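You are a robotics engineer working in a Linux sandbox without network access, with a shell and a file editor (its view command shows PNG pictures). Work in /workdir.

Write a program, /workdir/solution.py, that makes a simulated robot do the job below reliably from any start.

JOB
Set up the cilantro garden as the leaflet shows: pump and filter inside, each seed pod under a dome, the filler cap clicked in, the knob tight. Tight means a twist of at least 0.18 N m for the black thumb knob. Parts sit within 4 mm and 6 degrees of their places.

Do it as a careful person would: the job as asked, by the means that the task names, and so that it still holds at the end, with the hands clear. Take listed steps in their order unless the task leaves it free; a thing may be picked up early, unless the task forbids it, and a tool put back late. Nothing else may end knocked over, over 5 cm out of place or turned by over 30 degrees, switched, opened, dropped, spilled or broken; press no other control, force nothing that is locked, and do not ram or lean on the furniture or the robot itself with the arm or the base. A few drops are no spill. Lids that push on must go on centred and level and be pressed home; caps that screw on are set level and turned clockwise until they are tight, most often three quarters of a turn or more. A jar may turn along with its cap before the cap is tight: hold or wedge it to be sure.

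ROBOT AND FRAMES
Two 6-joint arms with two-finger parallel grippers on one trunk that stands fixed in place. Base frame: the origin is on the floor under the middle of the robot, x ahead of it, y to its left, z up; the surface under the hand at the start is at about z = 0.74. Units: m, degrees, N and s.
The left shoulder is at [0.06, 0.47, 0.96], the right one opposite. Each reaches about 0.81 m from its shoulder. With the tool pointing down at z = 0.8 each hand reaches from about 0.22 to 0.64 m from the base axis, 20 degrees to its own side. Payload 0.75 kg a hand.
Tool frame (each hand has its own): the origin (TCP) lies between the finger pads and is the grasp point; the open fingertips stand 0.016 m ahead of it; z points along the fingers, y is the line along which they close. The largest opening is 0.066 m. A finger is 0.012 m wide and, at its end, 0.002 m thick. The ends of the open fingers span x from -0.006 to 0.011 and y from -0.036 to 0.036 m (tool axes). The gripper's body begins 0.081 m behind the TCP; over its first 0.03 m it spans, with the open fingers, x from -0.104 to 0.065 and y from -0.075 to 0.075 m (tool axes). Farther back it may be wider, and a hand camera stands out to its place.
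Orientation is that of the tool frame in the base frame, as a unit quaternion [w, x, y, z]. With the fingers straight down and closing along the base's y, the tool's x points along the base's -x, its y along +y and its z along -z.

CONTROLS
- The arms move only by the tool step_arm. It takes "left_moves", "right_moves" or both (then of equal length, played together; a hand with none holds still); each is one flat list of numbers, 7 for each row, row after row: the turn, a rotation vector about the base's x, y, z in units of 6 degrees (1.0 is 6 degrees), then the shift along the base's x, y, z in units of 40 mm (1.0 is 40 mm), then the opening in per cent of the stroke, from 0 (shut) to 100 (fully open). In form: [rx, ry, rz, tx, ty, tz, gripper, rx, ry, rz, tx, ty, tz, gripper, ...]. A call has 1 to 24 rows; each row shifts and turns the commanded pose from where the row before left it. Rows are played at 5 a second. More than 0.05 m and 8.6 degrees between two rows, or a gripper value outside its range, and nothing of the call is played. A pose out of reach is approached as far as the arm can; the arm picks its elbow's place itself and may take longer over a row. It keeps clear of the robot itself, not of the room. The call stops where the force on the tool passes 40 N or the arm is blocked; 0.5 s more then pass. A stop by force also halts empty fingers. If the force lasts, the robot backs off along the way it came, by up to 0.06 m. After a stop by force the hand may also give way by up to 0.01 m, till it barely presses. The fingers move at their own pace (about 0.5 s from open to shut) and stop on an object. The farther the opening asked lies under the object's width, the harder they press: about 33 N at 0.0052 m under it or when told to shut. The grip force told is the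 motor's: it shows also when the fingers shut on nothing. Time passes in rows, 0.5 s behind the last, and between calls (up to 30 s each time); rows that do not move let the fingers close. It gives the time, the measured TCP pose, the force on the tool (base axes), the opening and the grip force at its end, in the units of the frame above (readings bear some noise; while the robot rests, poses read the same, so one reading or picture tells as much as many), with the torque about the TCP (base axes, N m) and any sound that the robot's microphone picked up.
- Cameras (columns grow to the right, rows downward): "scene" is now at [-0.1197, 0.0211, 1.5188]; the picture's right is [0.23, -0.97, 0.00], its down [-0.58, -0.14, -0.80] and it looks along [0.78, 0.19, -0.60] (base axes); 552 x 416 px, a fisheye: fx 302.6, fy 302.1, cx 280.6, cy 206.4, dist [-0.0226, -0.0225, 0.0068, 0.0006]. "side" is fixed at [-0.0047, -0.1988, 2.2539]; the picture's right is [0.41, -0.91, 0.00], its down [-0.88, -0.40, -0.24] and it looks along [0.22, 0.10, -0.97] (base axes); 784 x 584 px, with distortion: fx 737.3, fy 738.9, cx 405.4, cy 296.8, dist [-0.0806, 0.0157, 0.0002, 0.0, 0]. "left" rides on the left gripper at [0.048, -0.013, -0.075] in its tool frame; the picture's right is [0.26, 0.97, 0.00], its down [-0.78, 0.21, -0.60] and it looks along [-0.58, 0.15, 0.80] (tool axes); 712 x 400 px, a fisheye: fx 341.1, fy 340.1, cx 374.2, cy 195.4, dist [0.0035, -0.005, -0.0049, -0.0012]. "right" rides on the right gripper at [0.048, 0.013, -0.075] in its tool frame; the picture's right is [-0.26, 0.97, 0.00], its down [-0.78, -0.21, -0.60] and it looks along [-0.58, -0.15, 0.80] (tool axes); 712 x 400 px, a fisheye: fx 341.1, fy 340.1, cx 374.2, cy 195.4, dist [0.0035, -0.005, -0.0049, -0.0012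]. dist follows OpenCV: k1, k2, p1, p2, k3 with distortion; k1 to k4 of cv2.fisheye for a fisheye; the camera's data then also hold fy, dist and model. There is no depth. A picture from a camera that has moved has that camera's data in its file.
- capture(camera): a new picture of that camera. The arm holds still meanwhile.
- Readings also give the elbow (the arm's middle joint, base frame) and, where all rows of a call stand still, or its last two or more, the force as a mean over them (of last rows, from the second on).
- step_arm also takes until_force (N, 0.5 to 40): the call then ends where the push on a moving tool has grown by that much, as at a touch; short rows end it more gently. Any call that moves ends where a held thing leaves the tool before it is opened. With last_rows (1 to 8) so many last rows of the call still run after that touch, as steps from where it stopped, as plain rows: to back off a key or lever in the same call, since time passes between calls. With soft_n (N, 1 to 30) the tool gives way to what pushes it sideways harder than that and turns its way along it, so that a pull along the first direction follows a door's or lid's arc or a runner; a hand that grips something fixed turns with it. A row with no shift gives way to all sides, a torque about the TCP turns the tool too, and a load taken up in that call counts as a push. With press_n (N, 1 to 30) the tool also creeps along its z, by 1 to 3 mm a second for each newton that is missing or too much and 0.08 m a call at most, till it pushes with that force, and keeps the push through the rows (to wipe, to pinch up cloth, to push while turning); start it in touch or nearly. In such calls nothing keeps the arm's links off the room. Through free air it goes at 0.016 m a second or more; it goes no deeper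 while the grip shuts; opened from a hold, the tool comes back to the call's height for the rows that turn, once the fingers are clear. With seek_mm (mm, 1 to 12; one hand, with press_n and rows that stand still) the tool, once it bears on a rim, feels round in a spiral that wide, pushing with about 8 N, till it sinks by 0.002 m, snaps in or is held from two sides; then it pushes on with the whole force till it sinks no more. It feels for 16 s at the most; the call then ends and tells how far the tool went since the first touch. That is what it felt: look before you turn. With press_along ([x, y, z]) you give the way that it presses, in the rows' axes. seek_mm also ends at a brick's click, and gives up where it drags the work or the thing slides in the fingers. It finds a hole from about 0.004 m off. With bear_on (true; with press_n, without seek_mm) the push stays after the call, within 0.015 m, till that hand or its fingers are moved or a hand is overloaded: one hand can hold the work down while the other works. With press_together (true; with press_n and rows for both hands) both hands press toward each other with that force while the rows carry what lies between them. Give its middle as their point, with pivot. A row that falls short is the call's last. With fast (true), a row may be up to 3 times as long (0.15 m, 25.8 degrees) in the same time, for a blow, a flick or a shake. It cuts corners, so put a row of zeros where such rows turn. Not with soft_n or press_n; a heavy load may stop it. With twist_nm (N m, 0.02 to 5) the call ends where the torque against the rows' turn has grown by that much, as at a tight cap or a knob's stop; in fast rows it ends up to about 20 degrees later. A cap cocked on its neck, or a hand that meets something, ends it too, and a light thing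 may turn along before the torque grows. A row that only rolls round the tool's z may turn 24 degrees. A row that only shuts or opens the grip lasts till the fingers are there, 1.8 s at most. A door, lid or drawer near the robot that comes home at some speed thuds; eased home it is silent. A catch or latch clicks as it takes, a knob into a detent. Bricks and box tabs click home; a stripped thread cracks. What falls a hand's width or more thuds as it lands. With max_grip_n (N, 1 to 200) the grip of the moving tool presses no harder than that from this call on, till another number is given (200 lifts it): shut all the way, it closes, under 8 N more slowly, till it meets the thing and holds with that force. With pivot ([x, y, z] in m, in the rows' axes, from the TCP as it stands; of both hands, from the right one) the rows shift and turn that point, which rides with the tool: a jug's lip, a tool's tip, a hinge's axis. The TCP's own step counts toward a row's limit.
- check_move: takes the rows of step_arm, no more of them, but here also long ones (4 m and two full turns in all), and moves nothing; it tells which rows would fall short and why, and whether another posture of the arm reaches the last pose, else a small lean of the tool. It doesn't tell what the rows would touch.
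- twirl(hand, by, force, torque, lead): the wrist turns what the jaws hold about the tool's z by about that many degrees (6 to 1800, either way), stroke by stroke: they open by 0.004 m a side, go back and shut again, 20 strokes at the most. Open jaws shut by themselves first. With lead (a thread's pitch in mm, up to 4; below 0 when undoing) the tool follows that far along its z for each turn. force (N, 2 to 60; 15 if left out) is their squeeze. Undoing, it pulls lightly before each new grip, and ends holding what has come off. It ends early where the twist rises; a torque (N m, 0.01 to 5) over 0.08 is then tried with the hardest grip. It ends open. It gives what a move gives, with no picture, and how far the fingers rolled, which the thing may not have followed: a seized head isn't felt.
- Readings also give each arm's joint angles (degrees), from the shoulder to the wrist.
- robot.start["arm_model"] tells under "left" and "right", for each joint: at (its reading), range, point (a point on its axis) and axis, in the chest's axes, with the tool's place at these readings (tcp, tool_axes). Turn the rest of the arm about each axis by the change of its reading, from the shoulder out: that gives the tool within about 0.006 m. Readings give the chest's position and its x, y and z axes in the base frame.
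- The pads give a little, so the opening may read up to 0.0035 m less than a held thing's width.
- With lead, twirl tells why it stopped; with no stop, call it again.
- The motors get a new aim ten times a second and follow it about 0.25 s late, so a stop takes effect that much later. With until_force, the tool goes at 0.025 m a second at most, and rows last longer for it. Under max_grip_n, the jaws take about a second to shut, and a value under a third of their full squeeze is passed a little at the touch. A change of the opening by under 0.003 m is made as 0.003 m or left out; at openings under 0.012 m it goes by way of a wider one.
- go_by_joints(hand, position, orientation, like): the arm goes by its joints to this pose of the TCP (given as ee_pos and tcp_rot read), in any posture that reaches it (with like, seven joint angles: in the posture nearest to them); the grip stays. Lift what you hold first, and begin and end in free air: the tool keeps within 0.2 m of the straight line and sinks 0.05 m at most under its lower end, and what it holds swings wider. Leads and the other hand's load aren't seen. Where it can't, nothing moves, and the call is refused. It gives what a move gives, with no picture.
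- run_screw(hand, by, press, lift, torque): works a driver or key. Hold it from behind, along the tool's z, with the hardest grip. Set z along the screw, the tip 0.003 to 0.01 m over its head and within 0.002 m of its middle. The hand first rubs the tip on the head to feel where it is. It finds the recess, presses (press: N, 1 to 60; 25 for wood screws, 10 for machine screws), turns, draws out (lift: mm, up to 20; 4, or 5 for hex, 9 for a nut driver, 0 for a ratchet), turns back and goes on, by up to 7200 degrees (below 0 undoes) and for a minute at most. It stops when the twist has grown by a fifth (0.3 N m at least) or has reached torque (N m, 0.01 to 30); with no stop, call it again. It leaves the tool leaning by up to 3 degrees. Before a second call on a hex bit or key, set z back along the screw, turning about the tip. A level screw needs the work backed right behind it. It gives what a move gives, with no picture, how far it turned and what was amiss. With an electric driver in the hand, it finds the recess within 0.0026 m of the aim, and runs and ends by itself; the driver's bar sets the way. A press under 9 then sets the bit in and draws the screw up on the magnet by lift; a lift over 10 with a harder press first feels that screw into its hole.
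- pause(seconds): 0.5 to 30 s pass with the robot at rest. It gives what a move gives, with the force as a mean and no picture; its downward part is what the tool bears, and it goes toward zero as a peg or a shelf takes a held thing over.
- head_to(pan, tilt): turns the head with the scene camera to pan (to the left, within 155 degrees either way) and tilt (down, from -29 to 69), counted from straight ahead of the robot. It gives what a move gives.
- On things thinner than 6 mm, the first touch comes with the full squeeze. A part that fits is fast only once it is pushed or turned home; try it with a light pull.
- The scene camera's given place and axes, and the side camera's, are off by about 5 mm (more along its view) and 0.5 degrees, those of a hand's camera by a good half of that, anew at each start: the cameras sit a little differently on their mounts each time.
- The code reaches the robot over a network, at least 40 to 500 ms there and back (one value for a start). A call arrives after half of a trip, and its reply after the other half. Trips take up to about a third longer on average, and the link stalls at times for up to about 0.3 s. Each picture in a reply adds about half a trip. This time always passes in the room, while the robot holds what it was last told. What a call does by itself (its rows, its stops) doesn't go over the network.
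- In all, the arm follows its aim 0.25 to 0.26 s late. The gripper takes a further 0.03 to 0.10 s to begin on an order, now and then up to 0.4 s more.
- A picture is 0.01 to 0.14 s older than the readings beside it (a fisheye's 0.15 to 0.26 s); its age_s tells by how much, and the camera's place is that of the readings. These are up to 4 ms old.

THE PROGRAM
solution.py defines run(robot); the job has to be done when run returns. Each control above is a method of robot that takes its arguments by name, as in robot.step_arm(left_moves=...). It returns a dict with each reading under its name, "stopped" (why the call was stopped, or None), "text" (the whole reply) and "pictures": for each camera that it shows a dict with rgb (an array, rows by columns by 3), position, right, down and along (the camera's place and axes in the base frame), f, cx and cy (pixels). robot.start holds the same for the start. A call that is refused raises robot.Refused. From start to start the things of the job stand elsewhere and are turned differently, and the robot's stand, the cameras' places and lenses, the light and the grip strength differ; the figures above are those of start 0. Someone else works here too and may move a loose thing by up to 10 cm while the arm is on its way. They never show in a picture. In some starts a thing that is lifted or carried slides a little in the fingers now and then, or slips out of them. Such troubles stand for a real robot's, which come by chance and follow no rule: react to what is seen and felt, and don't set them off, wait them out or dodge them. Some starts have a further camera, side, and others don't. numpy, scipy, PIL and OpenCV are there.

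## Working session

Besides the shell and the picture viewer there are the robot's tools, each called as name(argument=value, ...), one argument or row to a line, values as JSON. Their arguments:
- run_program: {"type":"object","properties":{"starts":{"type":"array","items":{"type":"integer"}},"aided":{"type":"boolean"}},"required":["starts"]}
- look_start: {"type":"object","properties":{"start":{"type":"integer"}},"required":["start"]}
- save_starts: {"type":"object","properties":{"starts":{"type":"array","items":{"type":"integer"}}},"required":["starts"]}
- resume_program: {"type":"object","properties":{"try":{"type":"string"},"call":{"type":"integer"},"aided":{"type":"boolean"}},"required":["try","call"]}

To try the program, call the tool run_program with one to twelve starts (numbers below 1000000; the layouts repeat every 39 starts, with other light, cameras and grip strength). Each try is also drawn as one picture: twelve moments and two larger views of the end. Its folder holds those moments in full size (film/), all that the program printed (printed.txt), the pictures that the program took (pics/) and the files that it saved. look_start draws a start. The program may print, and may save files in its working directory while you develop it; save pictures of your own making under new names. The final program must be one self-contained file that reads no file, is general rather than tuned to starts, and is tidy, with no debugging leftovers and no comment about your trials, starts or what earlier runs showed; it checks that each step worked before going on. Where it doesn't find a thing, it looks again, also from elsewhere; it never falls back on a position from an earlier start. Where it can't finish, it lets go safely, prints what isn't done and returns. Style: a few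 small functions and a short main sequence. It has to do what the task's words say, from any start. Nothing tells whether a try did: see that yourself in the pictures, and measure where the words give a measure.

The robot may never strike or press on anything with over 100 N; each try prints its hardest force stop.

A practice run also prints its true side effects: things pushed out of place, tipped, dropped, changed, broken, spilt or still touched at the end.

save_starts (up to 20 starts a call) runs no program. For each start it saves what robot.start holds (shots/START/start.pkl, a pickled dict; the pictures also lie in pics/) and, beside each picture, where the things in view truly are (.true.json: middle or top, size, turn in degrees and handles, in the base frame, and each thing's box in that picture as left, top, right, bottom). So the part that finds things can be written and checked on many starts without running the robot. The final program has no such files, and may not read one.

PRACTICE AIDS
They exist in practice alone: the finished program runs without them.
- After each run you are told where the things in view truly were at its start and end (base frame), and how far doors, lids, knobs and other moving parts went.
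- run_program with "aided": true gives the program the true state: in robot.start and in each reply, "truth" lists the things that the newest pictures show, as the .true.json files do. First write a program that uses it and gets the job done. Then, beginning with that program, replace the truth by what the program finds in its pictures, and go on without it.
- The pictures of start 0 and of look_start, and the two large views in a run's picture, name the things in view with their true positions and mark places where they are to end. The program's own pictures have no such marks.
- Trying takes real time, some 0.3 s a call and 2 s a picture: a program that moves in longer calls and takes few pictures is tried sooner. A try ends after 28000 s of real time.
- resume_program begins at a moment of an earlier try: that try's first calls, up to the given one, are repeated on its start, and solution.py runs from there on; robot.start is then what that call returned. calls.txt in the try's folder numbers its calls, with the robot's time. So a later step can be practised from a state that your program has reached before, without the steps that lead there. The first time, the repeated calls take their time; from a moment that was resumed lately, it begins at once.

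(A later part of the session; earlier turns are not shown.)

```bash
cd /workdir/dev; cat src/1* src/2*
```

```text
"""Sets up the cilantro garden. Lengths are in m (shapes in mm), angles in degrees, poses are 4 x 4."""
import itertools

import cv2
import numpy as np
from numpy.linalg import inv, norm

TABLE = 0.74


# ---------------------------------------------------------------- geometry

def pose(at=(0, 0, 0), turn=(0, 0, 0)):
    T = np.eye(4)
    T[:3, :3], T[:3, 3] = cv2.Rodrigues(np.radians(np.array(turn, float)))[0], at
    return T


def spin(axis, angles):
    """Turns about one axis, for one angle or an array of them."""
    a, (i, j) = np.radians(angles), ((1, 2), (2, 0), (0, 1))[axis]
    T = np.tile(np.eye(4), np.shape(a) + (1, 1))
    T[..., i, i] = T[..., j, j] = np.cos(a)
    T[..., j, i], T[..., i, j] = np.sin(a), -np.sin(a)
    return T


def twist(x):
    return pose(x[:3], x[3:])


def untwist(T):
    axis = np.array([T[2, 1] - T[1, 2], T[0, 2] - T[2, 0], T[1, 0] - T[0, 1]])
    return np.r_[T[:3, 3], unit(axis) * np.degrees(np.arctan2(norm(axis), np.trace(T[:3, :3]) - 1))]


def apply(T, points):
    return np.asarray(points) @ T[:3, :3].T + T[:3, 3]


def unit(v):
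    return v / (norm(v, axis=-1, keepdims=True) + 1e-15)


def raised(T, height):
    return pose((0, 0, height)) @ T


def backed(T, way):
    return T @ pose((0, 0, -way))


def heading(T):
    return np.degrees(np.arctan2(T[..., 1, 0], T[..., 0, 0]))


def lean(T):
    return np.degrees(np.arccos(np.clip(T[..., 2, 2], -1, 1)))


def grid(*axes):
    return np.stack(np.meshgrid(*axes, indexing="ij"), -1).reshape(-1, len(axes))


def box(x, y, z0, z1, length, width, solid=True):
    return False, solid, x, y, z0, z1, length / 2, width / 2


def cone(x, y, z0, z1, bottom, top=None, solid=True):
    return True, solid, x, y, z0, z1, bottom / 2, (top or bottom) / 2


class Shape:
    """A solid made of boxes and cones that are added in turn, or cut away together with all above them."""

    def __init__(self, *pieces, step=2.0, smooth=False):
        self.pieces, self.step, self.smooth = pieces, step, smooth
        self.hulls = [self.creases(*piece)[0] / 1000 for piece in pieces if piece[1]]
        points, ways = np.hstack([self.creases(*piece) for piece in pieces])
        across = np.where(np.abs(ways[:, 2:]) > 0.5, [1.0, 0, 0], [0, 0, 1.0])[:, None]
        turns = (np.arange(8)[:, None] + 0.5) * np.pi / 4
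        around = across * np.cos(turns) + np.cross(ways[:, None], across) * np.sin(turns)
        inside = self.distance((points[:, None] + 0.3 * around) / 1000) < 0
        keep = (inside.sum(1) > 0) & (inside.sum(1) < (5 if smooth else 4))
        self.points, self.ways = points[keep] / 1000, ways[keep]
        self.outward = -unit((around * inside[..., None]).sum(1))[keep]
        self.low, self.high = self.points.min(0), self.points.max(0)
        cells = grid(*(np.linspace(a, b, int((b - a) / max(0.0018, step / 2500)) + 2) for a, b in zip(self.low, self.high)))
        self.skin = cells[np.abs(self.distance(cells) + 0.0006) < 0.0011]
        self.middle = self.skin.mean(0)
        self.radius = norm(self.points - self.middle, axis=1).max()

    def creases(self, is_round, _, x, y, z0, z1, a, b):
        """Points on the edges of one piece, and the ways those edges run."""
        edges = []
        for z, r in ((z0, a), (z1, b)) if is_round else ():
            t = np.linspace(0, 2 * np.pi, int(2 * np.pi * r / self.step) + 8, endpoint=False)
            edges.append([np.c_[x + r * np.cos(t), y + r * np.sin(t), z + 0 * t], np.c_[-np.sin(t), np.cos(t), 0 * t]])
        half = np.array([a, b, (z1 - z0) / 2])
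        for axis in () if is_round else range(3):
            count = max(1, int(2 * half[axis] / self.step))
            spots = np.roll(grid((2 * np.arange(count) + 1) / count - 1, (-1, 1), (-1, 1)), axis, 1)
            edges.append([[x, y, (z0 + z1) / 2] + half * spots, 0 * spots + np.eye(3)[axis]])
        return np.hstack(edges)

    def distance(self, points):
        X, Y, Z = np.moveaxis(np.asarray(points, np.float32) * 1000, -1, 0)
        out = np.full(X.shape, 1e4, np.float32)
        for is_round, solid, x, y, z0, z1, a, b in self.pieces:
            if is_round:
                d = np.sqrt((X - x) ** 2 + (Y - y) ** 2) - (a + (b - a) * np.clip((Z - z0) / (z1 - z0), 0, 1))
            else:
                d = np.maximum(np.abs(X - x) - a, np.abs(Y - y) - b)
            d = np.maximum(d, (np.maximum(z0 - Z, Z - z1) if solid else z0 - Z) - 0.001)
            out = np.minimum(out, d) if solid else np.maximum(out, -d)
        return out / 1000

    def blocks(self, points, ways):
        steps = np.geomspace(0.0008, min(0.16, 2 * self.radius), 56)[:, None]
        return (self.distance(points[:, None] + ways[:, None] * steps) < -1e-4).any(1)

    def outline(self, eye):
        """The edges and the cones' flanks that an eye sees: points, and the ways they run."""
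        edges = [[self.points, self.ways, self.outward]]
        for is_round, solid, x, y, z0, z1, a, b in self.pieces:
            e = eye * 1000 - [x, y, z0]
            cos = (a + (b - a) / (z1 - z0) * e[2]) / np.hypot(e[0], e[1])
            for sign in (-1, 1) if is_round and solid and abs(cos) < 1 else ():
                t = np.arctan2(e[1], e[0]) + sign * np.arccos(cos)
                out, count = np.array([np.cos(t), np.sin(t), 0]), max(1, int((z1 - z0) / self.step))
                flank = (b - a) * out + [0, 0, z1 - z0]
                spots = ([x, y, z0] + a * out + flank * (np.arange(count)[:, None] + 0.5) / count) / 1000
                edges.append([spots, 0 * spots + unit(flank), 0 * spots + out])
        points, ways, outward = np.hstack(edges)
        hidden = self.blocks(points + outward * 1e-4, unit(eye - points))
        if self.smooth:
            hidden |= self.blocks(points + outward * 1e-4, unit(points - eye))
        return points[~hidden], ways[~hidden]


# ---------------------------------------------------------------- the parts

class Kind:
    """A kind of part; all figures are in mm, in its own frame.

    It looks the same at folds turns about its z and lies on the table as rest. It belongs at homes on the
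    part of the kind on, sinks by depth into its seat, is pushed with push (N) and is let go drop
    above home. A grip is a point, the heading of the fingers there (0: they close along y) and the width."""

    def __init__(self, name, colours, folds, shape, on=None, homes=((0, 0, 0),), grips=(), depth=0, push=1.5, drop=0,
                 entries=(), squeeze=200, rest=np.eye(4)):
        self.name, self.colours, self.shape, self.on, self.rest = name, colours.split(), shape, on, rest
        self.turns = spin(2, np.arange(folds) * 360 / folds)
        self.homes = [pose(np.array(home) / 1000) for home in homes]
        self.depth, self.drop, self.push, self.squeeze, self.entries = depth / 1000, drop / 1000, push, squeeze, entries
        self.grips = [(pose(np.array(at) / 1000, (0, 0, yaw + flip)), width / 1000)
                      for *at, yaw, width in grips for flip in (0, 180)[:1 + folds % 2]]


def entry(height, corner, tilts, aside=2.2):
    """The way into a close fit that begins at this height above home: poses, and the force at each.

    The part dips one corner in, clear of the walls by aside (below 0 for a hole that goes over a peg), slides
    that corner against the walls and comes upright along them."""
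    pivot, way = pose((*np.array(corner) / 1000, 0)), np.sign(corner) * np.sign(aside)
    turn = np.array([-tilts[1], tilts[0], 0])
    return [(pose((*(-way * abs(aside) * clear / 1000), max(0, height - sunk) / 1000)) @ pivot @ pose(turn=turn * tilt) @ inv(pivot),
             np.r_[way * across, -downward])
            for sunk, clear, tilt, across, downward in ((-3, 1, 1, 0, 0), (3, 1, 1, 0, 0), (3.5, -0.3, 1, 1.2, 0.5),
                                                        (5, 0, 0, 0.8, 1.5), (6, 0, 0, 0, 2))]


def sideways(steps, edge, height):
    """An entry along y instead of downward, with the part's edge at this y ahead and at this height."""
    frame = pose((0, edge / 1000, 0), (90, 0, 0))
    return [(raised(frame @ T @ inv(frame), height / 1000), frame[:3, :3] @ force) for T, force in steps]


ROUND = 24
HOLES = (116, -116, 60, -60)
TANK = Kind("tank", "white clear", 1, Shape(
    box(0, 0, 0, 68, 304, 119.6), box(0, 0, 66, 68, 293.4, 109, False), box(0, 0, 13, 66, 281.4, 109, False),
    box(0, 43, 13, 80, 38, 23), box(0, 44.1, 42, 80, 27, 14.7, False), box(0, -15, 13, 24, 76, 42),
    box(-12, -15, 13, 24, 45, 35, False), box(24, -15, 13, 24, 21, 35, False), step=4))
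PUMP = Kind("pump", "dark", 2, Shape(box(0, 0, 0, 33, 44, 34), cone(0, 0, 33, 43.5, 9)),
            TANK, [(-12, -15, 13)], [(0, 0, 27, 0, 34), (0, 0, 25, 90, 44)], depth=11, push=6,
            entries=[entry(11, (22, 17), (5.5, 7))])
FILTER = Kind("filter", "blue", 2, Shape(box(0, 0, 0, 37.3, 20, 34)),
              TANK, [(24, -15, 13)], [(0, 0, 31, 0, 34), (0, 0, 28, 90, 20)], depth=11, push=6,
              entries=[entry(11, (10, 17), (9, 6))], squeeze=15)
DECK = Kind("deck", "green", 1, Shape(
    box(0, 0, 0, 7.7, 291, 107), box(0, -7.5, 7.7, 29.3, 13, 48), box(0, 50, 0, 7.7, 40, 40, False),
    *(cone(x, 8, 0, 7.7, 34.6, solid=False) for x in HOLES),
    cone(-88, -35, 0, 7.7, 16.8, solid=False), cone(88, -35, 0, 7.7, 21.6, solid=False), step=3),
    TANK, [(0, 0, 66)], [(0, -1, 20, 90, 14)], depth=14, push=6,
    entries=[sideways(entry(22, (20, 0), (12, 0), -2.5), 53.5, 7), entry(2, (145.5, 53.5), (1, 2.5), 2)])
BASKET = Kind("basket", "dark", ROUND, Shape(
    cone(0, 0, 0, 34, 25, 33.4), cone(0, 0, 34, 43.8, 41), cone(0, 0, 4, 43.8, 20, 27.8, False)),
    DECK, [(x, 8, -26.3) for x in HOLES], [(0, 0, 39, 0, 41)], depth=34, drop=6, squeeze=20)
POD = Kind("pod", "brown", ROUND, Shape(cone(0, 0, 0, 46.3, 20.6, 26.2)),
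           DECK, [(x, 8, -22.7) for x in HOLES], [(0, 0, 40, 0, 26)], depth=40, drop=9, squeeze=15)
DOME = Kind("dome", "clear", ROUND, Shape(
    cone(0, 0, 0, 27, 48), cone(0, 0, 27, 31, 48, 43.5), cone(0, 0, 31, 35, 43.5, 32), cone(0, 0, 35, 37.7, 32, 15),
    smooth=True), DECK, [(x, 8, 7.7) for x in HOLES], [(0, 0, 16, 0, 47.5)], depth=16, drop=1, squeeze=15,
    entries=[entry(10, (22, 0), (9, 0), -2)])
GAUGE = Kind("gauge", "red", ROUND, Shape(cone(0, 0, 0, 41, 16), cone(0, 0, 41, 55, 24)),
             DECK, [(-88, -35, -33.3)], [(0, 0, 49, 0, 24)], depth=41, drop=4, entries=[entry(41, (8, 0), (11, 0))])
CAP = Kind("cap", "blue", ROUND, Shape(cone(0, 0, 0, 8, 20), cone(0, 0, 8, 19, 28.2)),
           DECK, [(88, -35, 0.5)], [(0, 0, 16, 0, 28)], depth=7.5, push=22, entries=[entry(7.2, (10, 0), (6, 0), 1.5)])
POST = Kind("post", "white clear", 2, Shape(
    box(0, 0, 0, 150, 26.2, 14), box(0, 0, 150, 164.3, 18.2, 10), cone(0, 0, 164.3, 179, 5), step=3),
    TANK, [(0, 44.1, 42)], [(0, y, z, yaw, 26) for y in (-3, 3) for z in (95, 115) for yaw in (90,)], depth=38, push=6,
    entries=[entry(38, (13.1, 7), (7, 10))], rest=pose((0, 0, 0.007), (90, 0, 0)))
LAMP = Kind("lamp", "white", 1, Shape(
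    box(0, -42.5, 0, 11.5, 251, 51), box(0, -1.3, 0, 13.8, 44.5, 31.4), box(0, 0, 0, 13.8, 19.2, 11, False), step=3),
    POST, [(0, 0, 150)], [(0, -5, 9.5, 90, 44.5), (-40, -42.5, 9, 0, 51), (40, -42.5, 9, 0, 51)], depth=29, push=6,
    entries=[entry(14.3, (9.6, 5.5), (7, 5), -1.5)])
KNOB = Kind("knob", "dark", ROUND, Shape(cone(0, 0, 0, 5, 21), cone(0, 0, 5, 15.5, 30)),
            LAMP, [(0, 0, 13.8)], [(-2.5, 0, 10, 0, 30)], depth=15, push=3)
BLOCK = Kind("block", "tan", 4, Shape(box(0, 0, 0, 24, 44, 44), cone(0, 0, 3, 24, 18, solid=False)))
PLATE = Kind("plate", "", 1, Shape(box(0, 0, 0, 53, 360, 1200), step=50))
KINDS = [(DECK,), (TANK,), (LAMP,), (POST,), (GAUGE,), (FILTER, CAP), (PUMP, BASKET, KNOB), (POD,), (DOME,), (BLOCK,)]
STEPS = [PUMP, FILTER, DECK, BASKET, POD, DOME, GAUGE, CAP, POST, LAMP, KNOB]
```

```bash
cd /workdir/dev; cat src/3*
```

```text
# ---------------------------------------------------------------- pictures

# Colours against the table's wood, as logarithms of red / green, green / blue and green.
TONES = [("wood", 0, 0, 0), ("wood", 0.01, -0.02, -0.25), ("wood", 0, 0, 0.17), ("wood", -0.08, -0.08, 0.2),
         ("wood", 0.02, 0.02, -0.45), ("tan", -0.06, 0.01, 0.3), ("tan", -0.01, 0.11, -0.2),
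         ("white", -0.26, -0.3, 0.65), ("white", -0.26, -0.32, 0.3), ("white", -0.28, -0.3, 1),
         ("clear", -0.21, -0.17, 0.25), ("dark", -0.2, -0.28, -0.55), ("dark", -0.16, -0.22, -1),
         ("dark", -0.19, -0.24, -0.2), ("brown", -0.05, -0.13, -0.45), ("brown", -0.05, -0.14, -0.1),
         ("red", 0.7, -0.25, -0.4),
         ("green", -0.65, 0.15, 0.38), ("green", -0.5, 0.12, 0),
         ("blue", -0.55, -0.75, 0), ("blue", -0.42, -0.55, -0.5), ("blue", -0.33, -0.47, 0.05)]


class View:
    """One fisheye picture, the pose of its camera and the mask of what is not covered."""

    def __init__(self, picture):
        self.lens, self.rgb = picture, picture["rgb"]
        self.pose = np.eye(4)
        self.pose[:3] = np.c_[picture["right"], picture["down"], picture["along"], picture["position"]]
        self.pose = twist(untwist(self.pose))
        self.height, self.width = self.rgb.shape[:2]
        vivid = cv2.transform(self.soft(), np.eye(3) - 0.4 / 3)
        self.slopes = [np.int16(cv2.Sobel(vivid, cv2.CV_32F, *way, scale=16)) for way in ((1, 0), (0, 1))]
        self.grain = float(np.median(norm(self.slopes[0][::3, ::3], axis=2)))
        self.free = np.zeros((self.height, self.width), np.uint8)
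        cv2.circle(self.free, (int(picture["cx"]), int(picture["cy"])), int(1.04 * picture["f"]), 1, -1)
        self.free[:3] = self.free[-3:] = self.free[:, :3] = self.free[:, -3:] = 0
        self.edge_maps = self.tones = None

    def soft(self):
        return cv2.GaussianBlur(self.rgb.astype(np.float32), (0, 0), 0.9)

    def warp(self, angle):
        return np.polyval([*self.lens["dist"][::-1], 1], np.minimum(angle ** 2, 1.7))

    def project(self, points):
        x, y, z = np.moveaxis(apply(inv(self.pose), points), -1, 0)
        radius = np.hypot(x, y) + 1e-12
        angle = np.arctan2(radius, z)
        scale, lens = angle * self.warp(angle) / radius, self.lens
        return np.stack([lens["cx"] + lens["f"] * x * scale, lens["cy"] + lens["fy"] * y * scale], -1)

    def ground(self, pixels, z):
        """Where the rays of these pixels meet the height z."""
        flat = (np.asarray(pixels, float) - [self.lens["cx"], self.lens["cy"]]) / [self.lens["f"], self.lens["fy"]]
        angle = radius = norm(flat, axis=-1, keepdims=True)
        for _ in range(6):
            angle = radius / self.warp(angle)
        rays = np.concatenate([unit(flat) * np.sin(angle), np.cos(angle)], -1) @ self.pose[:3, :3].T
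        return self.pose[:3, 3] + rays * (z - self.pose[2, 3]) / np.minimum(rays[..., 2:], -0.01)

    def sample(self, image, pixels):
        flat = np.asarray(pixels, np.float32).reshape(-1, 2)
        rows = np.resize(flat, (len(flat) // 512 + 1, 512, 2))
        values = cv2.remap(image, rows, None, cv2.INTER_LINEAR).reshape(-1, *image.shape[2:])
        return values[:len(flat)].reshape(np.shape(pixels)[:-1] + image.shape[2:])

    def coloured(self, *names):
        """The mask of the pixels that have one of these colours."""
        if self.tones is None:
            logs = np.log(self.soft() + 8)
            warmth = logs[..., 0] - logs[..., 2]
            warm = (self.free > 0) & (warmth > 0.35) & (logs[..., 0] - logs[..., 1] < 0.5) & (logs[..., 1] > 4)
            usual = np.median(logs[warm], 0) if warm.sum() > 2000 else np.log(np.float32([128, 98, 72]))
            wood = np.float32((self.free > 0) & (np.abs(warmth - usual[0] + usual[2]) < 0.2) & (logs[..., 1] > usual[1] - 0.45))[..., None]
            near = cv2.blur(cv2.blur(np.dstack([logs * wood, wood]), (61, 61)), (61, 61))
            r, g, b = np.moveaxis(logs - (near[..., :3] + 0.002 * usual) / (near[..., 3:] + 0.002), -1, 0)
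            self.tones, least = np.zeros_like(self.free), np.inf
            for k, (_, x, y, z) in enumerate(TONES):
                off = (r - g - x) ** 2 + (g - b - y) ** 2 + 0.16 * (g - z) ** 2
                self.tones[off < least], least = k, np.minimum(least, off)
        return np.uint8([tone[0] in names for tone in TONES])[self.tones]

    def silhouette(self, shape, T):
        mask, eye = np.zeros_like(self.free), self.pose[:3, 3]
        for points in shape.hulls:
            rays = apply(T, points) - eye
            rays = unit(rays[cv2.convexHull(np.float32(rays[:, :2] / np.minimum(rays[:, 2:], -0.005)), returnPoints=False)])
            rim = rays + (np.roll(rays, -1, 0) - rays) * np.arange(8)[:, None] / 8
            cv2.fillPoly(mask, [np.int32(self.project(eye + rim.reshape(-1, 3)) * 4)], 1, shift=2)
        return mask

    def cover(self, corners):
        """Masks out the convex body with these corners."""
        share = np.linspace(0, 1, 7 if len(corners) < 20 else 1)[:, None, None, None]
        points = corners if len(share) == 1 else corners[:, None] * share + corners * (1 - share)
        hull = cv2.convexHull(np.clip(self.project(points.reshape(-1, 3)), -2000, 2000).astype(np.int32))
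        cv2.fillConvexPoly(self.free, hull, 0)
        cv2.polylines(self.free, [hull], True, 0, 7)

    def contrast(self, gx, gy, a, b):
        """How plainly (0 to 1) an edge with the normal (a, b) shows in these slopes."""
        across, along = gx * a + gy * b, gy * a - gx * b
        g = np.sqrt(np.einsum("...i,...i", across, across)) - np.sqrt(np.einsum("...i,...i", along, along))
        return np.maximum(g, 0) / (np.abs(g) + 4 * self.grain)

    def normals(self, points, ways):
        pixels = self.project(points)
        way = unit(self.project(points + ways * 1e-4) - pixels)
        return pixels, np.c_[-way[:, 1], way[:, 0]]

    def rates(self, points, frame):
        """The shift in pixels of the points for each unit of a twist in this frame."""
        axes = frame[:3, :3].T
        moves = np.concatenate([axes + 0 * points[:, None],
                                np.cross(np.radians(axes), (points - frame[:3, 3])[:, None]) * 1000], 1)
        shifts = self.project(points[:, None] + moves * 1e-5) - self.project(points)[:, None]
        return np.swapaxes(shifts, 1, 2) * ([1e5] * 3 + [1e2] * 3)

    def nearest_edges(self, pixels, normals, reach):
        """How far along each normal the picture has an edge, and how plain that is."""
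        steps = np.arange(-reach - 0.5, reach + 0.6, 0.5)
        line = pixels[:, None] + normals[:, None] * steps[:, None]
        g = self.contrast(*(self.sample(s, line) for s in self.slopes), *normals.T[..., None, None])
        peaks = g[:, 1:-1] * (g[:, 1:-1] >= g[:, :-2]) * (g[:, 1:-1] > g[:, 2:])
        i, k = np.arange(len(g)), np.argmax(peaks * np.exp(-(steps[1:-1] / reach) ** 2), 1)
        a, b, c = g[i, k], g[i, k + 1], g[i, k + 2]
        offsets = steps[k + 1] + 0.25 * np.clip((a - c) / (a - 2 * b + c - 1e-6), -1, 1)
        return offsets, np.clip(2 * peaks[i, k] - 0.4, 0, 1)

    def search(self, points, ways, frame, span, fine=2.0):
        """The twist within span that lays these edges best on the picture's."""
        if self.edge_maps is None:
            turns = np.arange(8, dtype=np.float32) * np.pi / 8
            self.edge_maps = np.array([np.uint8(255 * np.where(self.free, cv2.GaussianBlur(self.contrast(
                *self.slopes, np.cos(t), np.sin(t)), (0, 0), 0.8), 0.15)) for t in turns])
        some = np.linspace(0, len(points) - 1, min(200, len(points))).astype(int)
        (pixels, normals), rates = self.normals(points[some], ways[some]), self.rates(points[some], frame)
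        counts = np.ceil(np.array(span) * np.sqrt((rates ** 2).sum(1).mean(0)) / fine).astype(int)
        twists = grid(*(np.linspace(-a, a, 2 * n + 1) for a, n in zip(span, counts)))
        kinds, scores = np.round(np.arctan2(normals[:, 1], normals[:, 0]) * 8 / np.pi).astype(int) % 8, []
        for batch in np.array_split(twists, len(twists) // 2000 + 1):
            u, v = (np.clip(batch @ rates[:, k].T + pixels[:, k] + 0.5, 0, size - 1).astype(int)
                    for k, size in enumerate((self.width, self.height)))
            scores.append(self.edge_maps[kinds, v, u].mean(1))
        return twists[np.argmax(np.concatenate(scores))]

    def edges(self, shape, T, hidden=None):
        """The edges of a shape at T that should show, in the base frame."""
        points, ways = shape.outline(apply(inv(T), self.pose[:3, 3]))
        points, ways = apply(T, points), ways @ T[:3, :3].T
        shown = self.sample(self.free, self.project(points)) > 0
        if hidden:
            shown[shown] = ~hidden(points[shown], self.pose[:3, 3])
        return points[shown], ways[shown]

    def fit(self, shape, T, doubt, span=None, hidden=None, frame=None, reaches=(4, 3, 2, 2, 1.5)):
        """Moves a shape onto its edges in the picture, by a twist in frame that stays near doubt.

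        Gives the pose, the share of its edges that were found and the information matrix."""
        frame = pose(T[:3, 3]) if frame is None else frame
        prior, x = (np.array(doubt) + 1e-7) ** -2, np.zeros(6)
        for k, reach in enumerate(((None,) if span else ()) + reaches):
            move = frame @ twist(x) @ inv(frame)
            if k in (0, 1 if span else 0, 3):
                points, ways = self.edges(shape, move @ T, hidden)
                points, ways = apply(inv(move), points), ways @ move[:3, :3]
            if len(points) < 12:
                return T, 0.0, np.zeros((6, 6))
            if reach is None:
                x = self.search(points, ways, frame, span)
                continue
            pixels, normals = self.normals(apply(move, points), ways @ move[:3, :3].T)
            offsets, plain = self.nearest_edges(pixels, normals, reach)
            J, step = np.einsum("ni,nij->nj", normals, self.rates(apply(move, points), frame @ pose(x[:3]))), np.zeros(6)
            for _ in range(4):
                weighted = J.T * plain / (4 + ((offsets - J @ step) * 6 / reach) ** 2)
                step = np.linalg.solve(weighted @ J + np.diag(prior), weighted @ offsets - prior * x)
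            x = x + step
        return frame @ twist(x) @ inv(frame) @ T, np.mean(plain * (np.abs(offsets - J @ step) < 1)), weighted @ J


FINGER_EDGE = np.array([[14.8, 17.8, -19], [8.4, 0.15, 16.5], [-1.7, -0.15, 15.5], [-16.3, 4.1, -25.1]]) / 1000
FINGER = np.array([[8.4, 0, 16.5], [-1.7, 0, 15.5], [8.4, 2, 16.5], [-1.7, 2, 15.5],
                   [20, 5, -38], [-25, 6.5, -50], [20, 33, -48], [-25, 30, -50]]) / 1000
KNUCKLE = np.array([[x, y, z] for y in (6, 33) for x, z in (
    (19, -39), (27, -42), (31, -47), (30, -55), (20, -60), (24, -80), (-25, -80), (-25, -50))]) / 1000


def both_fingers(points, gap):
    return [(points + [0, gap / 2, 0]) * [1, sign, 1] for sign in (-1, 1)]


class FingerEdges:
    def __init__(self, gap):
        corners = np.array(both_fingers(FINGER_EDGE, gap))
        sides = np.diff(corners, axis=1)[:, :, None]
        self.points = (corners[:, :-1, None] + sides * np.linspace(0.1, 0.9, 16)[:, None]).reshape(-1, 3)
        self.ways = np.repeat(unit(sides), 16, 2).reshape(-1, 3)

    def outline(self, _):
        return self.points, self.ways


def nominal_mount(side):
    s = SIGN[side]
    return twist(untwist(np.array([[0.2563 * s, -0.7756, -0.5769, 0.0483], [0.9666, 0.2059 * s, 0.1526 * s, -0.0128 * s],
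                                   [0, -0.5967, 0.8025, -0.0745], [0, 0, 0, 1]])))


def true_mount(picture, side, gap):
    """The hand camera's pose in the frame of the fingers, from where they show in its picture."""
    view = View(picture)
    view.pose = nominal_mount(side)
    fingers, _, _ = view.fit(FingerEdges(gap), np.eye(4), [0.004] * 3 + [0.3] * 3, [0.009] * 3 + [0] * 3,
                             frame=pose(view.pose[:3, 3]), reaches=(3, 2, 2, 1.5))
    return inv(fingers) @ view.pose
```

```bash
cd /workdir/dev; cat src/4* src/5*
```

```text
# ---------------------------------------------------------------- arms

SIGN = {"left": 1, "right": -1}
UPPER_ARM, FOREARM, WRIST = np.array([0.0595, 0, 0.3]), 0.3, 0.2
LOWEST = np.array([-130, -95, 14, -110, 12, -168])
HIGHEST = np.array([130, 66, 165, 110, 120, 168])
FRICTION, FRICTION_BY_REACH = np.array([0.24, 0.1, 0.34, 0.12, 0.1, 0.24]), np.array([0, 1.38, 0, 0, 0, 0])
STIFFNESS = np.array([80, 170, 225, 44, 87, 25])
DOUBT = np.array([0.8] * 3 + [2.0] * 3 + [0.001] * 3 + [0.3] * 3 + [0.002] * 3)
OPEN = 0.066
PAD = pose((0.003, 0, 0.011))
BODY = np.vstack([grid((-35, 0, 35), np.linspace(-75, 75, 7), (-81, -115)),
                  grid((-104, -80, -55), (-35, -12, 12, 35), (-81, -110, -140)),
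                  grid((45, 65), (-30, 0, 30), (-65, -90, -115)),
                  grid((-40, 0, 40), (-40, 0, 40), (-150, -190, -230))]) / 1000


def shoulder(side):
    return np.array([0.06, 0.47 * SIGN[side], 0.96])


def forward(side, q):
    waist = spin(2, q[..., 0])
    forearm = waist @ spin(1, q[..., 1] + q[..., 2])
    T = forearm @ spin(2, q[..., 3]) @ spin(1, q[..., 4]) @ spin(2, q[..., 5])
    elbow = shoulder(side) + (waist @ spin(1, q[..., 1]))[..., :3, :3] @ UPPER_ARM
    T[..., :3, 3] = elbow + forearm[..., :3, 2] * FOREARM + T[..., :3, 2] * WRIST
    return T


def backward(side, T):
    x, y, z = np.moveaxis(T[..., :3, 3] - T[..., :3, 2] * WRIST - shoulder(side), -1, 0)
    upper, offset = norm(UPPER_ARM), np.arctan2(UPPER_ARM[0], UPPER_ARM[2])
    bend = np.arccos(np.clip((x * x + y * y + z * z - upper ** 2 - FOREARM ** 2) / (2 * upper * FOREARM), -1, 1))
    slope = np.arctan2(np.hypot(x, y), z) - np.arctan2(FOREARM * np.sin(bend), upper + FOREARM * np.cos(bend))
    q = np.degrees([np.arctan2(y, x), slope - offset, bend + offset])
    W = spin(1, -q[1] - q[2]) @ spin(2, -q[0]) @ T
    wrist = np.degrees([np.arctan2(W[..., 1, 2], W[..., 0, 2]), np.radians(lean(W)),
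                        np.arctan2(W[..., 2, 1], -W[..., 2, 0])])
    return np.moveaxis(np.concatenate([q, wrist]), 0, -1)


def give(side, q, force):
    """How far the joints' aims have to lead them for the tool to push with this force."""
    levers = (forward(side, q + 0.01 * np.eye(6)) - forward(side, q))[:, :3, 3] / np.radians(0.01)
    return np.degrees(levers @ force / STIFFNESS)


def down(at, yaw=0, pitch=0):
    """The tool pointing down at a place, its fingers swung out by pitch toward the direction yaw."""
    return pose(at) @ spin(2, yaw) @ spin(1, 180 - np.asarray(pitch))


def hand_points(gap):
    """Points all over the gripper, in the tool's frame."""
    tip, base = (np.vstack([c, (c + c[[1, 3, 0, 2]]) / 2]) for c in (FINGER[:4], FINGER[4:]))
    finger = tip + (base - tip) * np.linspace(0, 1, 10)[:, None, None]
    return np.vstack(both_fingers(np.vstack([*finger, KNUCKLE]), gap) + [BODY])


def carried(T, points):
    """The points at each of many poses."""
    return points @ np.swapaxes(T[..., :3, :3], -1, -2) + T[..., None, :3, 3]


class Arm:
    """One arm, with the errors of its readings: six joint offsets, a tool offset and a base offset."""

    def __init__(self, robot, side):
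        self.robot, self.side = robot, side
        self.errors, self.doubt, self.lead = np.zeros(15), DOUBT, np.zeros(6)
        self.opening, self.parked = 100.0, True
        self.meant = self.push = None
        self.load = self.held = self.width = None
        self.note(robot.start)
        self.mount = true_mount(robot.start["pictures"][side], side, self.gap)

    def note(self, reply):
        w, *axis = reply[self.side + "_tcp_rot"]
        turn = unit(np.array(axis)) * 2 * np.degrees(np.arctan2(norm(axis), w))
        self.q = backward(self.side, pose(reply[self.side + "_ee_pos"], turn))
        self.gap, self.reply = reply[self.side + "_finger_gap"], reply
        if self.push is None or reply.get("stopped"):
            self.meant, self.push = self.q, None
        self.force = np.array(reply.get(self.side + "_mean force") or reply[self.side + "_force"])
        return reply

    def hand(self, q=None, errors=None):
        """Where the tool truly is at these joint readings."""
        q, e = self.q if q is None else q, self.errors if errors is None else errors
        return pose(e[12:]) @ forward(self.side, q + e[:6]) @ twist(e[6:12])

    def camera(self, q, errors=None):
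        return self.hand(q, errors) @ self.mount

    def joints(self, T):
        e = self.errors
        return backward(self.side, pose(-e[12:]) @ T @ inv(twist(e[6:12]))) - e[:6]

    def play(self, path, pushes=None, **options):
        """Plays joint places as rows. A joint's aim leads it by its friction, so that it arrives.

        With pushes, the tool is in touch and pushes with these forces; its aim then does not follow the readings."""
        def aim(q, push):
            return forward(self.side, q + self.lead + (0 if push is None else give(self.side, q, push)))
        last, rows = self.meant, []
        old = aim(last, self.push)
        for q, self.push in zip(path, pushes or [None] * len(path)):
            friction = FRICTION + FRICTION_BY_REACH * norm((backed(forward(self.side, q), WRIST)[:3, 3] - shoulder(self.side))[:2])
            moved = np.abs(q - last) > np.where((q - last) * self.lead > 0, 0, 0.03 + friction / 12)
            self.lead, last = np.where(moved, np.sign(q - last) * friction, self.lead), np.where(moved, q, last)
            new = aim(last, self.push)
            row = np.r_[untwist(new @ inv(old))[3:] / 6, (new - old)[:3, 3] / 0.04]
            count = int(max(norm(row[:3]) / 1.4, norm(row[3:]) / 1.2)) + 1
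            rows += [[*row / count, self.opening]] * count
            old, self.meant = new, last
        return self.send(rows, **options)

    def send(self, rows, **options):
        for k in range(0, len(rows), 24):
            moves = {self.side + "_moves": [float(x) for x in np.ravel(rows[k:k + 24])]}
            if self.note(self.robot.step_arm(**moves, **options))["stopped"]:
                break
        return self.reply["stopped"]

    def rows(self, way, pace=0.04):
        """The joint places way(0) to way(1) in steps of at most pace, easing off at the end."""
        shares = np.linspace(0, 1, 25)
        T = forward(self.side, np.array([way(t) for t in shares]))
        steps = [max(norm((b - a)[:3, 3]) / pace, norm(untwist(inv(a) @ b)[3:]) / min(7, 1200 * pace))
                 for a, b in zip(T, T[1:])]
        length = np.r_[0, np.cumsum(steps)]
        marks = np.linspace(0, length[-1], int(length[-1]) + 2)[1:]
        if length[-1] * pace > 0.02:
            marks = np.r_[marks[:-1], length[-1] - 0.2 * marks[0], length[-1]]
        return [way(t) for t in np.interp(marks, length, shares)]

    def straight(self, start, end, pace=0.025):
        x = untwist(inv(start) @ end)
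        return self.rows(lambda t: self.joints(start @ twist(x * t)), pace)

    def curved(self, start, end, bow=0.0):
        """The way by the joints between two poses. It does not sag, and bows up and toward the shoulder by bow."""
        first, last = self.joints(start), self.joints(end)

        def way(t):
            T = self.hand(first + (last - first) * t)
            inward = unit((shoulder(self.side) - T[:3, 3]) * [1, 1, 0]) + [0, 0, 0.5]
            T = raised(T, max(0, start[2, 3] + (end - start)[2, 3] * t - T[2, 3]))
            return self.joints(pose(inward * bow * np.sin(np.pi * t)) @ T)
        return self.rows(way)

    def line(self, *poses, pace=0.025, **options):
        starts = (self.hand(self.meant),) + poses
        return self.play(sum((self.straight(a, b, pace) for a, b in zip(starts, poses)), []), **options)

    def work(self, *steps, pace=0.003, **options):
        """Goes through poses in touch with something; each step is a pose and the force to push with there."""
        path, pushes, start = [], [np.zeros(3) if self.push is None else self.push], self.hand(self.meant)
        for T, force in steps:
            rows = self.straight(start, T, pace)
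            rows += rows[-1:] * int(norm(force - pushes[-1]) / 5 + 1)
            pushes += [*np.linspace(pushes[-1], force, len(rows))[1:], np.array(force, float)]
            path, start = path + rows, T
        return self.play(path, pushes[1:], **options)

    def settle(self, T, within=0.001, tries=3):
        for _ in range(tries):
            now = self.hand()
            if norm((T - now)[:3, 3] * [1, 1, 0.6]) < within and norm(untwist(inv(now) @ T)[3:]) < within * 800:
                break
            self.line(T)

    def shift(self, way, count=1, **options):
        """Moves the aim by this much, wherever the tool has got to."""
        return self.send([[0, 0, 0, *np.array(way) / count / 0.04, self.opening]] * count, **options)

    def spread(self, gap, **options):
        self.opening = float(np.clip(100 * gap / OPEN, 0, 100))
        return self.shift((0, 0, 0), **options)


# ---------------------------------------------------------------- what is where

CELL = 0.004
FIELD = grid(0.12 + CELL * np.arange(190), CELL * np.arange(-180, 180), [0]).reshape(190, 360, 3)


def cells(points):
    return np.int32(np.clip(np.round((points - FIELD[0, 0])[..., :2] / CELL), 0, np.array(FIELD.shape[:2]) - 1))


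class Thing:
    def __init__(self, kind, T):
        self.kind, self.shape, self.pose = kind, kind.shape, T
        self.home = self.seat = None
        self.sightings = []

    def middle(self):
        return apply(self.pose, self.shape.middle)

    def distance(self, points):
        return self.shape.distance(apply(inv(self.pose), points))


def hidden_by(things):
    def hidden(points, eye):
        out, ways = np.zeros(len(points), bool), unit(eye - points)
        for thing in things:
            low, high = thing.shape.low - 0.001, thing.shape.high + 0.001
            starts, rays = apply(inv(thing.pose), points), ways @ thing.pose[:3, :3] + 1e-9
            first, last = np.sort([(low - starts) / rays, (high - starts) / rays], 0)
            first, last = np.maximum(first.max(1), 0.002), np.minimum(last.min(1), norm(eye - points, axis=1))
            met = (first < last) & ~out
            if met.any():
                steps = np.linspace(first[met], last[met], 32)[..., None]
                out[met] = (thing.shape.distance(starts[met] + rays[met] * steps) < 0.0005).any(0)
        return out
    return hidden


def flatten(U, T):
    """The pose U, kept at the height and tilt of T."""
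    return pose([*U[:2, 3], T[2, 3]], (0, 0, heading(U @ inv(T)))) @ pose(-T[:3, 3]) @ T


def colour_map(views, colours, z):
    """The share of the views that show each cell of the field, at this height, in one of these colours."""
    field, shown, weight = FIELD + [0, 0, z], 0, 0.3
    for view in views:
        pixels, near = view.project(field), norm(field - view.pose[:3, 3], axis=2) ** -2
        shown = shown + near * view.sample(view.coloured(*colours) * view.unknown, pixels)
        weight = weight + near * view.sample(view.unknown, pixels)
    return np.float32((shown + 0.1) / weight)


def guesses(views, kind, rest, count, area):
    """Likely poses of a kind on the table: where the views show its colour on its footprint and not around it."""
    shape, upright = kind.shape, lean(rest) < 1
    heights = apply(rest, shape.hulls[-1 if kind is GAUGE else 0])[:, 2]
    shown = np.mean([colour_map(views, kind.colours, TABLE + heights.min() + share * np.ptp(heights))
                     for share in (0.1, 0.5, 0.9)], 0) ** 2
    yaws = np.arange(0, 360 / (len(kind.turns) if upright else 1), 16 if len(kind.turns) == ROUND else 6)
    poses = spin(2, yaws) @ pose(-apply(rest, shape.middle) * [1, 1, 0]) @ rest
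    scores, size = [], int(shape.radius / CELL) + 8
    for T in poses:
        foot = np.zeros((2 * size + 1,) * 2, np.uint8)
        for points in shape.hulls:
            cv2.fillConvexPoly(foot, cv2.convexHull(np.int32(8 * (apply(T, points)[:, 1::-1] / CELL + size))), 1, shift=3)
        halo = cv2.dilate(foot, np.ones((9, 9))) - cv2.dilate(foot, np.ones((3, 3)))
        scores.append(cv2.filter2D(shown, -1, foot / foot.sum() - halo / halo.sum()))
    best, turn, out = np.max(scores, 0) * area, np.argmax(scores, 0), []
    flips = [0] if len(yaws) == 1 else [0, 45, 90, 135] if upright and shape.radius < 0.05 else [0, 180]
    while len(out) < count and best.max() > 0.02:
        i, j = np.unravel_index(best.argmax(), best.shape)
        out.append([pose(FIELD[i, j] + [0, 0, TABLE], (0, 0, flip)) @ poses[turn[i, j]] for flip in flips])
        cv2.circle(best, (int(j), int(i)), int(min(shape.radius, 0.04) / CELL), 0, -1)
    return sum(out, [])


def judge(views, kind, T, hidden):
    """Fits a guess in the views that show it best. Gives how well it agrees with them, and its pose."""
    shape, worth = kind.shape, []
    for view in views:
        points = apply(T, shape.skin[::len(shape.skin) // 40])
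        worth.append((view.sample(view.unknown, view.project(points)) > 0).mean() ** 2
                     / norm(points.mean(0) - view.pose[:3, 3]))
    scores, weights = [0], [0.05]
    for rank, k in enumerate(np.argsort(worth)[::-1][:4]):
        if worth[k] > 0.1 and (rank < 2 or max(scores) > 0.1):
            view, reach = views[k], 0.008 + shape.radius / 20
            span = [reach, reach, 0, 0, 0, (0 if len(kind.turns) == ROUND and lean(T) < 1 else 0.7 / shape.radius)]
            U, share, _ = view.fit(shape, T, [0.004, 0.004, 0.002, 0.5, 0.5, 4], span if rank == 0 else None, hidden,
                                   pose(apply(T, shape.middle)))
            inside = view.silhouette(shape, U)
            around = (cv2.dilate(inside, np.ones((9, 9))) - cv2.dilate(inside, np.ones((3, 3)))) * view.unknown
            colour, inside = view.coloured(*kind.colours), inside * view.unknown
            match = (colour * inside).sum() / (inside.sum() + 1) - (colour * around).sum() / (around.sum() + 1)
            scores.append(share * max(0, match))
            weights.append(worth[k])
            T = flatten(U, T) if rank == 0 else T
    return np.average(scores, weights=weights), T


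class Head:
    """The scene camera, with the error of its given pose."""

    def __init__(self):
        self.errors, self.doubt = np.zeros(6), np.array([0.005] * 3 + [0.5] * 3)

    def camera(self, given, errors=None):
        return given @ twist(self.errors if errors is None else errors)


class Shot:
    """Where a camera was for one picture, and how that place changes with each error of its arm or head."""

    def __init__(self, rig, reading):
        self.rig, self.reading = rig, reading
        self.rates = np.transpose([untwist(rig.camera(reading, rig.errors + nudge) @ inv(self.camera())) / nudge.sum()
                                   for nudge in np.diag(rig.doubt) / 100])

    def camera(self):
        return self.rig.camera(self.reading)


class World:
    def __init__(self, robot):
        self.robot, self.head = robot, Head()
        self.arms = [Arm(robot, side) for side in SIGN]
        self.things, self.gone, self.bare = [], [], FIELD[..., 0] < 0
        self.plate = Thing(PLATE, pose((0, 0, 0.78)))
        DBG("world", self)

    def of(self, kind):
        return [thing for thing in self.things if thing.kind is kind]

    def take(self, thing):
        self.things.remove(thing)
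        self.forget(thing)
        thing.home = thing.seat = None
        return thing

    def forget(self, thing):
        """Parts a thing that moves from its sightings. They still tell about the arms."""
        self.gone.append(Thing(thing.kind, thing.pose))
        self.gone[-1].sightings, thing.sightings = thing.sightings, []

    def garden(self):
        return [thing for thing in self.things if thing.kind is TANK or thing.home is not None]

    def move_garden(self, move):
        for thing in self.garden():
            self.forget(thing)
            thing.pose = move @ thing.pose

    def hidden(self, *but):
        return hidden_by([thing for thing in self.things if thing not in but] + [self.plate])

    def picture(self, arm=None):
        """A view from the hand of an arm, or else from the head."""
        name = arm.side if arm else "scene"
        if arm:
            arm.note(self.robot.pause(seconds=0.5))
        view = View(self.robot.capture(camera=name)["pictures"][name])
        view.shot = Shot(arm, arm.q) if arm else Shot(self.head, view.pose)
        if arm:
            view.pose = arm.mount
            for corners in both_fingers(FINGER, arm.gap) + both_fingers(KNUCKLE, arm.gap):
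                view.cover(corners)
        view.pose = view.shot.camera()
        for other in () if arm else self.arms:
            view.cover(apply(other.hand(), hand_points(other.gap)))
        view.bare = view.free
        for holder in [arm] if arm else self.arms:
            if holder.load:
                load = view.silhouette(holder.load.shape, holder.hand() @ holder.held)
                view.free = view.free * (1 - cv2.dilate(load, np.ones((9, 9) if arm else (3, 3))))
        DBG("view", view)
        return view

    def chart(self, views):
        """Maps the table: its outline, and the part of it that is not taken up by anything but known things."""
        self.mark_known(views, self.things)
        self.bare |= colour_map(views, ("wood", "tan"), TABLE) > 0.6
        wood = np.uint8(self.bare)
        for thing in self.things:
            cv2.fillConvexPoly(wood, cv2.convexHull(cells(apply(thing.pose, thing.shape.points))[:, ::-1].copy()), 1)
        wood = cv2.morphologyEx(cv2.morphologyEx(wood, cv2.MORPH_CLOSE, np.ones((5, 5))), cv2.MORPH_OPEN, np.ones((7, 7)))
        outline = max(cv2.findContours(wood, cv2.RETR_EXTERNAL, cv2.CHAIN_APPROX_SIMPLE)[0], key=cv2.contourArea)
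        self.table = cv2.erode(cv2.fillConvexPoly(0 * wood, cv2.convexHull(outline), 1), np.ones((5, 5)))
        self.wood = cv2.morphologyEx(cv2.fillPoly(0 * wood, [outline], 1), cv2.MORPH_CLOSE, np.ones((21, 21)),
                                     borderValue=0)
        wall = FIELD[..., 1] < FIELD[self.wood > 0, 1].min()
        leaflet = (self.wood == 0) & (FIELD[..., 0] > 0.58) & (FIELD[..., 1] < 0.3)
        self.room = CELL * (cv2.distanceTransform(np.uint8(~wall & ~leaflet), cv2.DIST_L2, 5) - 1)

    def clearance(self, points, *but, slack=0.0):
        """How far each set of points stays from the table, the wall, the leaflet, the robot and the things."""
        i, j = np.moveaxis(cells(points), -1, 0)
        out = np.minimum(points[..., 2] - TABLE, self.room[i, j] - 0.005 + slack)
        for thing in self.things + [self.plate]:
            if thing not in but:
                near = norm(points - thing.middle(), axis=-1) < thing.shape.radius + 0.04
                out[near] = np.minimum(out[near], thing.distance(points[near]) - 0.008 * (thing is self.plate))
        return out.min(-1)

    def mark_known(self, views, things):
        for view in views:
            view.unknown = view.free * (1 - view.silhouette(PLATE.shape, self.plate.pose))
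            for thing in things:
                own = cv2.dilate(view.coloured(*thing.kind.colours), np.ones((5, 5)))
                view.unknown *= 1 - own * cv2.dilate(view.silhouette(thing.shape, thing.pose), np.ones((3, 3)))

    def align(self, view):
        """Turns a hand's view till all known things lie on their edges."""
        points, ways = np.hstack([view.edges(thing.shape, thing.pose, self.hidden(thing)) for thing in self.things])
        for span, fine in ((7, 3), (1.5, 1.5)) if len(points) > 60 else ():
            view.pose = view.pose @ inv(twist(view.search(points, ways, view.pose, [0] * 3 + [span] * 3, fine)))

    def survey(self, views):
        """Finds all things and the arms' errors from a view of the head and views of the hands."""
        self.find(views[:1])
        for view in views:
            if view is not views[0]:
                view.pose = view.shot.camera()
                self.align(view)
            self.sight(view, [0.008, 0.008, 0, 0, 0, 0])
            self.adjust()
        for _ in range(2):
            self.things, self.bare = [], FIELD[..., 0] < 0
            for view in views:
                view.pose = view.shot.camera()
            self.find(views)
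            for view in views:
                self.sight(view)
            self.adjust()
        self.chart(views)

    def find(self, views):
        """Looks for the things that are not known yet, in those parts of the views that known things leave free."""
        self.chart(views)
        for kinds in KINDS * 2:
            if all(len(self.of(kind)) == len(kind.homes) for kind in kinds):
                continue
            self.mark_known(views, self.things)
            found = []
            for kind in kinds:
                if len(self.of(kind)) < len(kind.homes):
                    found += [(*judge(views, kind, T, self.hidden()), kind)
                              for T in guesses(views, kind, kind.rest, 2 * sum(len(k.homes) for k in kinds) + 1, self.table)]
            for score, T, kind in sorted(found, key=lambda f: -f[0]):
                thing = Thing(kind, T)
                skin = apply(T, kind.shape.skin[::20])
                if score > 0.1 and all(other.distance(skin).min() > -0.002 and norm((
                        other.middle() - thing.middle())[:2]) > 0.02 for other in self.things):
                    if len(self.of(kind)) < len(kind.homes):
                        self.things.append(thing)
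                        DBG('found', thing, score)

    def sight(self, view, span=None):
        """Notes where this view shows the known things."""
        for thing in self.things:
            near = norm(thing.middle() - view.pose[:3, 3]) < 0.55 or view.shot.rig is self.head
            if near and (thing.home is None or thing.kind is DECK):
                U, share, H = view.fit(thing.shape, thing.pose, [0.006] * 3 + [1.5] * 2 + [3], span, self.hidden(thing))
                if share > 0.45:
                    spread = inv(H + np.diag([1e3] * 3 + [1e-3] * 3)) + np.diag([0.0007 ** 2] * 3 + [0.3 ** 2] * 3)
                    thing.sightings.append((view.shot, inv(view.pose) @ U, inv(spread)))

    def adjust(self):
        """Finds the errors of arms and cameras, and the places of the things, that best agree with all sightings."""
        rigs, marks = self.arms + [self.head], [thing for thing in self.things + self.gone if thing.sightings]
        first = dict(zip(rigs, np.cumsum([0] + [len(rig.errors) for rig in rigs])))
        prior = np.r_[(*(rig.doubt for rig in rigs), np.tile([0.05, 0.05, 10], len(marks)))] ** -2.0
        fixed = len(prior) - 3 * len(marks)
        for softness in (100, 20, 8):
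            A, b = np.diag(prior), -prior * np.r_[(*(rig.errors for rig in rigs), np.zeros(3 * len(marks)))]
            cameras = {shot: shot.camera() for shot in {s[0] for thing in marks for s in thing.sightings}}
            for k, thing in enumerate(marks):
                for shot, seen, W in thing.sightings:
                    U = cameras[shot] @ seen
                    miss = np.r_[(U - thing.pose)[:3, 3], untwist(U @ thing.pose.T * np.pad(np.ones((3, 3)), (0, 1)))[3:]]
                    J = np.c_[shot.rates, -np.eye(6)[:, [0, 1, 5]]]
                    J[:3, :-3] += np.cross(np.radians(shot.rates[3:].T), U[:3, 3]).T
                    columns = np.r_[first[shot.rig] + np.arange(len(shot.rig.errors)), fixed + 3 * k + np.arange(3)]
                    weighted = J.T @ W / (1 + miss @ W @ miss / softness)
                    A[np.ix_(columns, columns)] += weighted @ J
                    b[columns] -= weighted @ miss
            step = np.linalg.solve(A, b)
            for rig in rigs:
                rig.errors = rig.errors + step[first[rig]:][:len(rig.errors)]
            for thing, (x, y, yaw) in zip(marks, step[fixed:].reshape(-1, 3)):
                thing.pose = pose(thing.pose[:3, 3] + [x, y, 0], (0, 0, yaw)) @ pose(-thing.pose[:3, 3]) @ thing.pose
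        for thing in self.things:
            if thing.seat is not None and thing.kind is not DECK:
                thing.pose = self.of(thing.kind.on)[0].pose @ thing.seat
```

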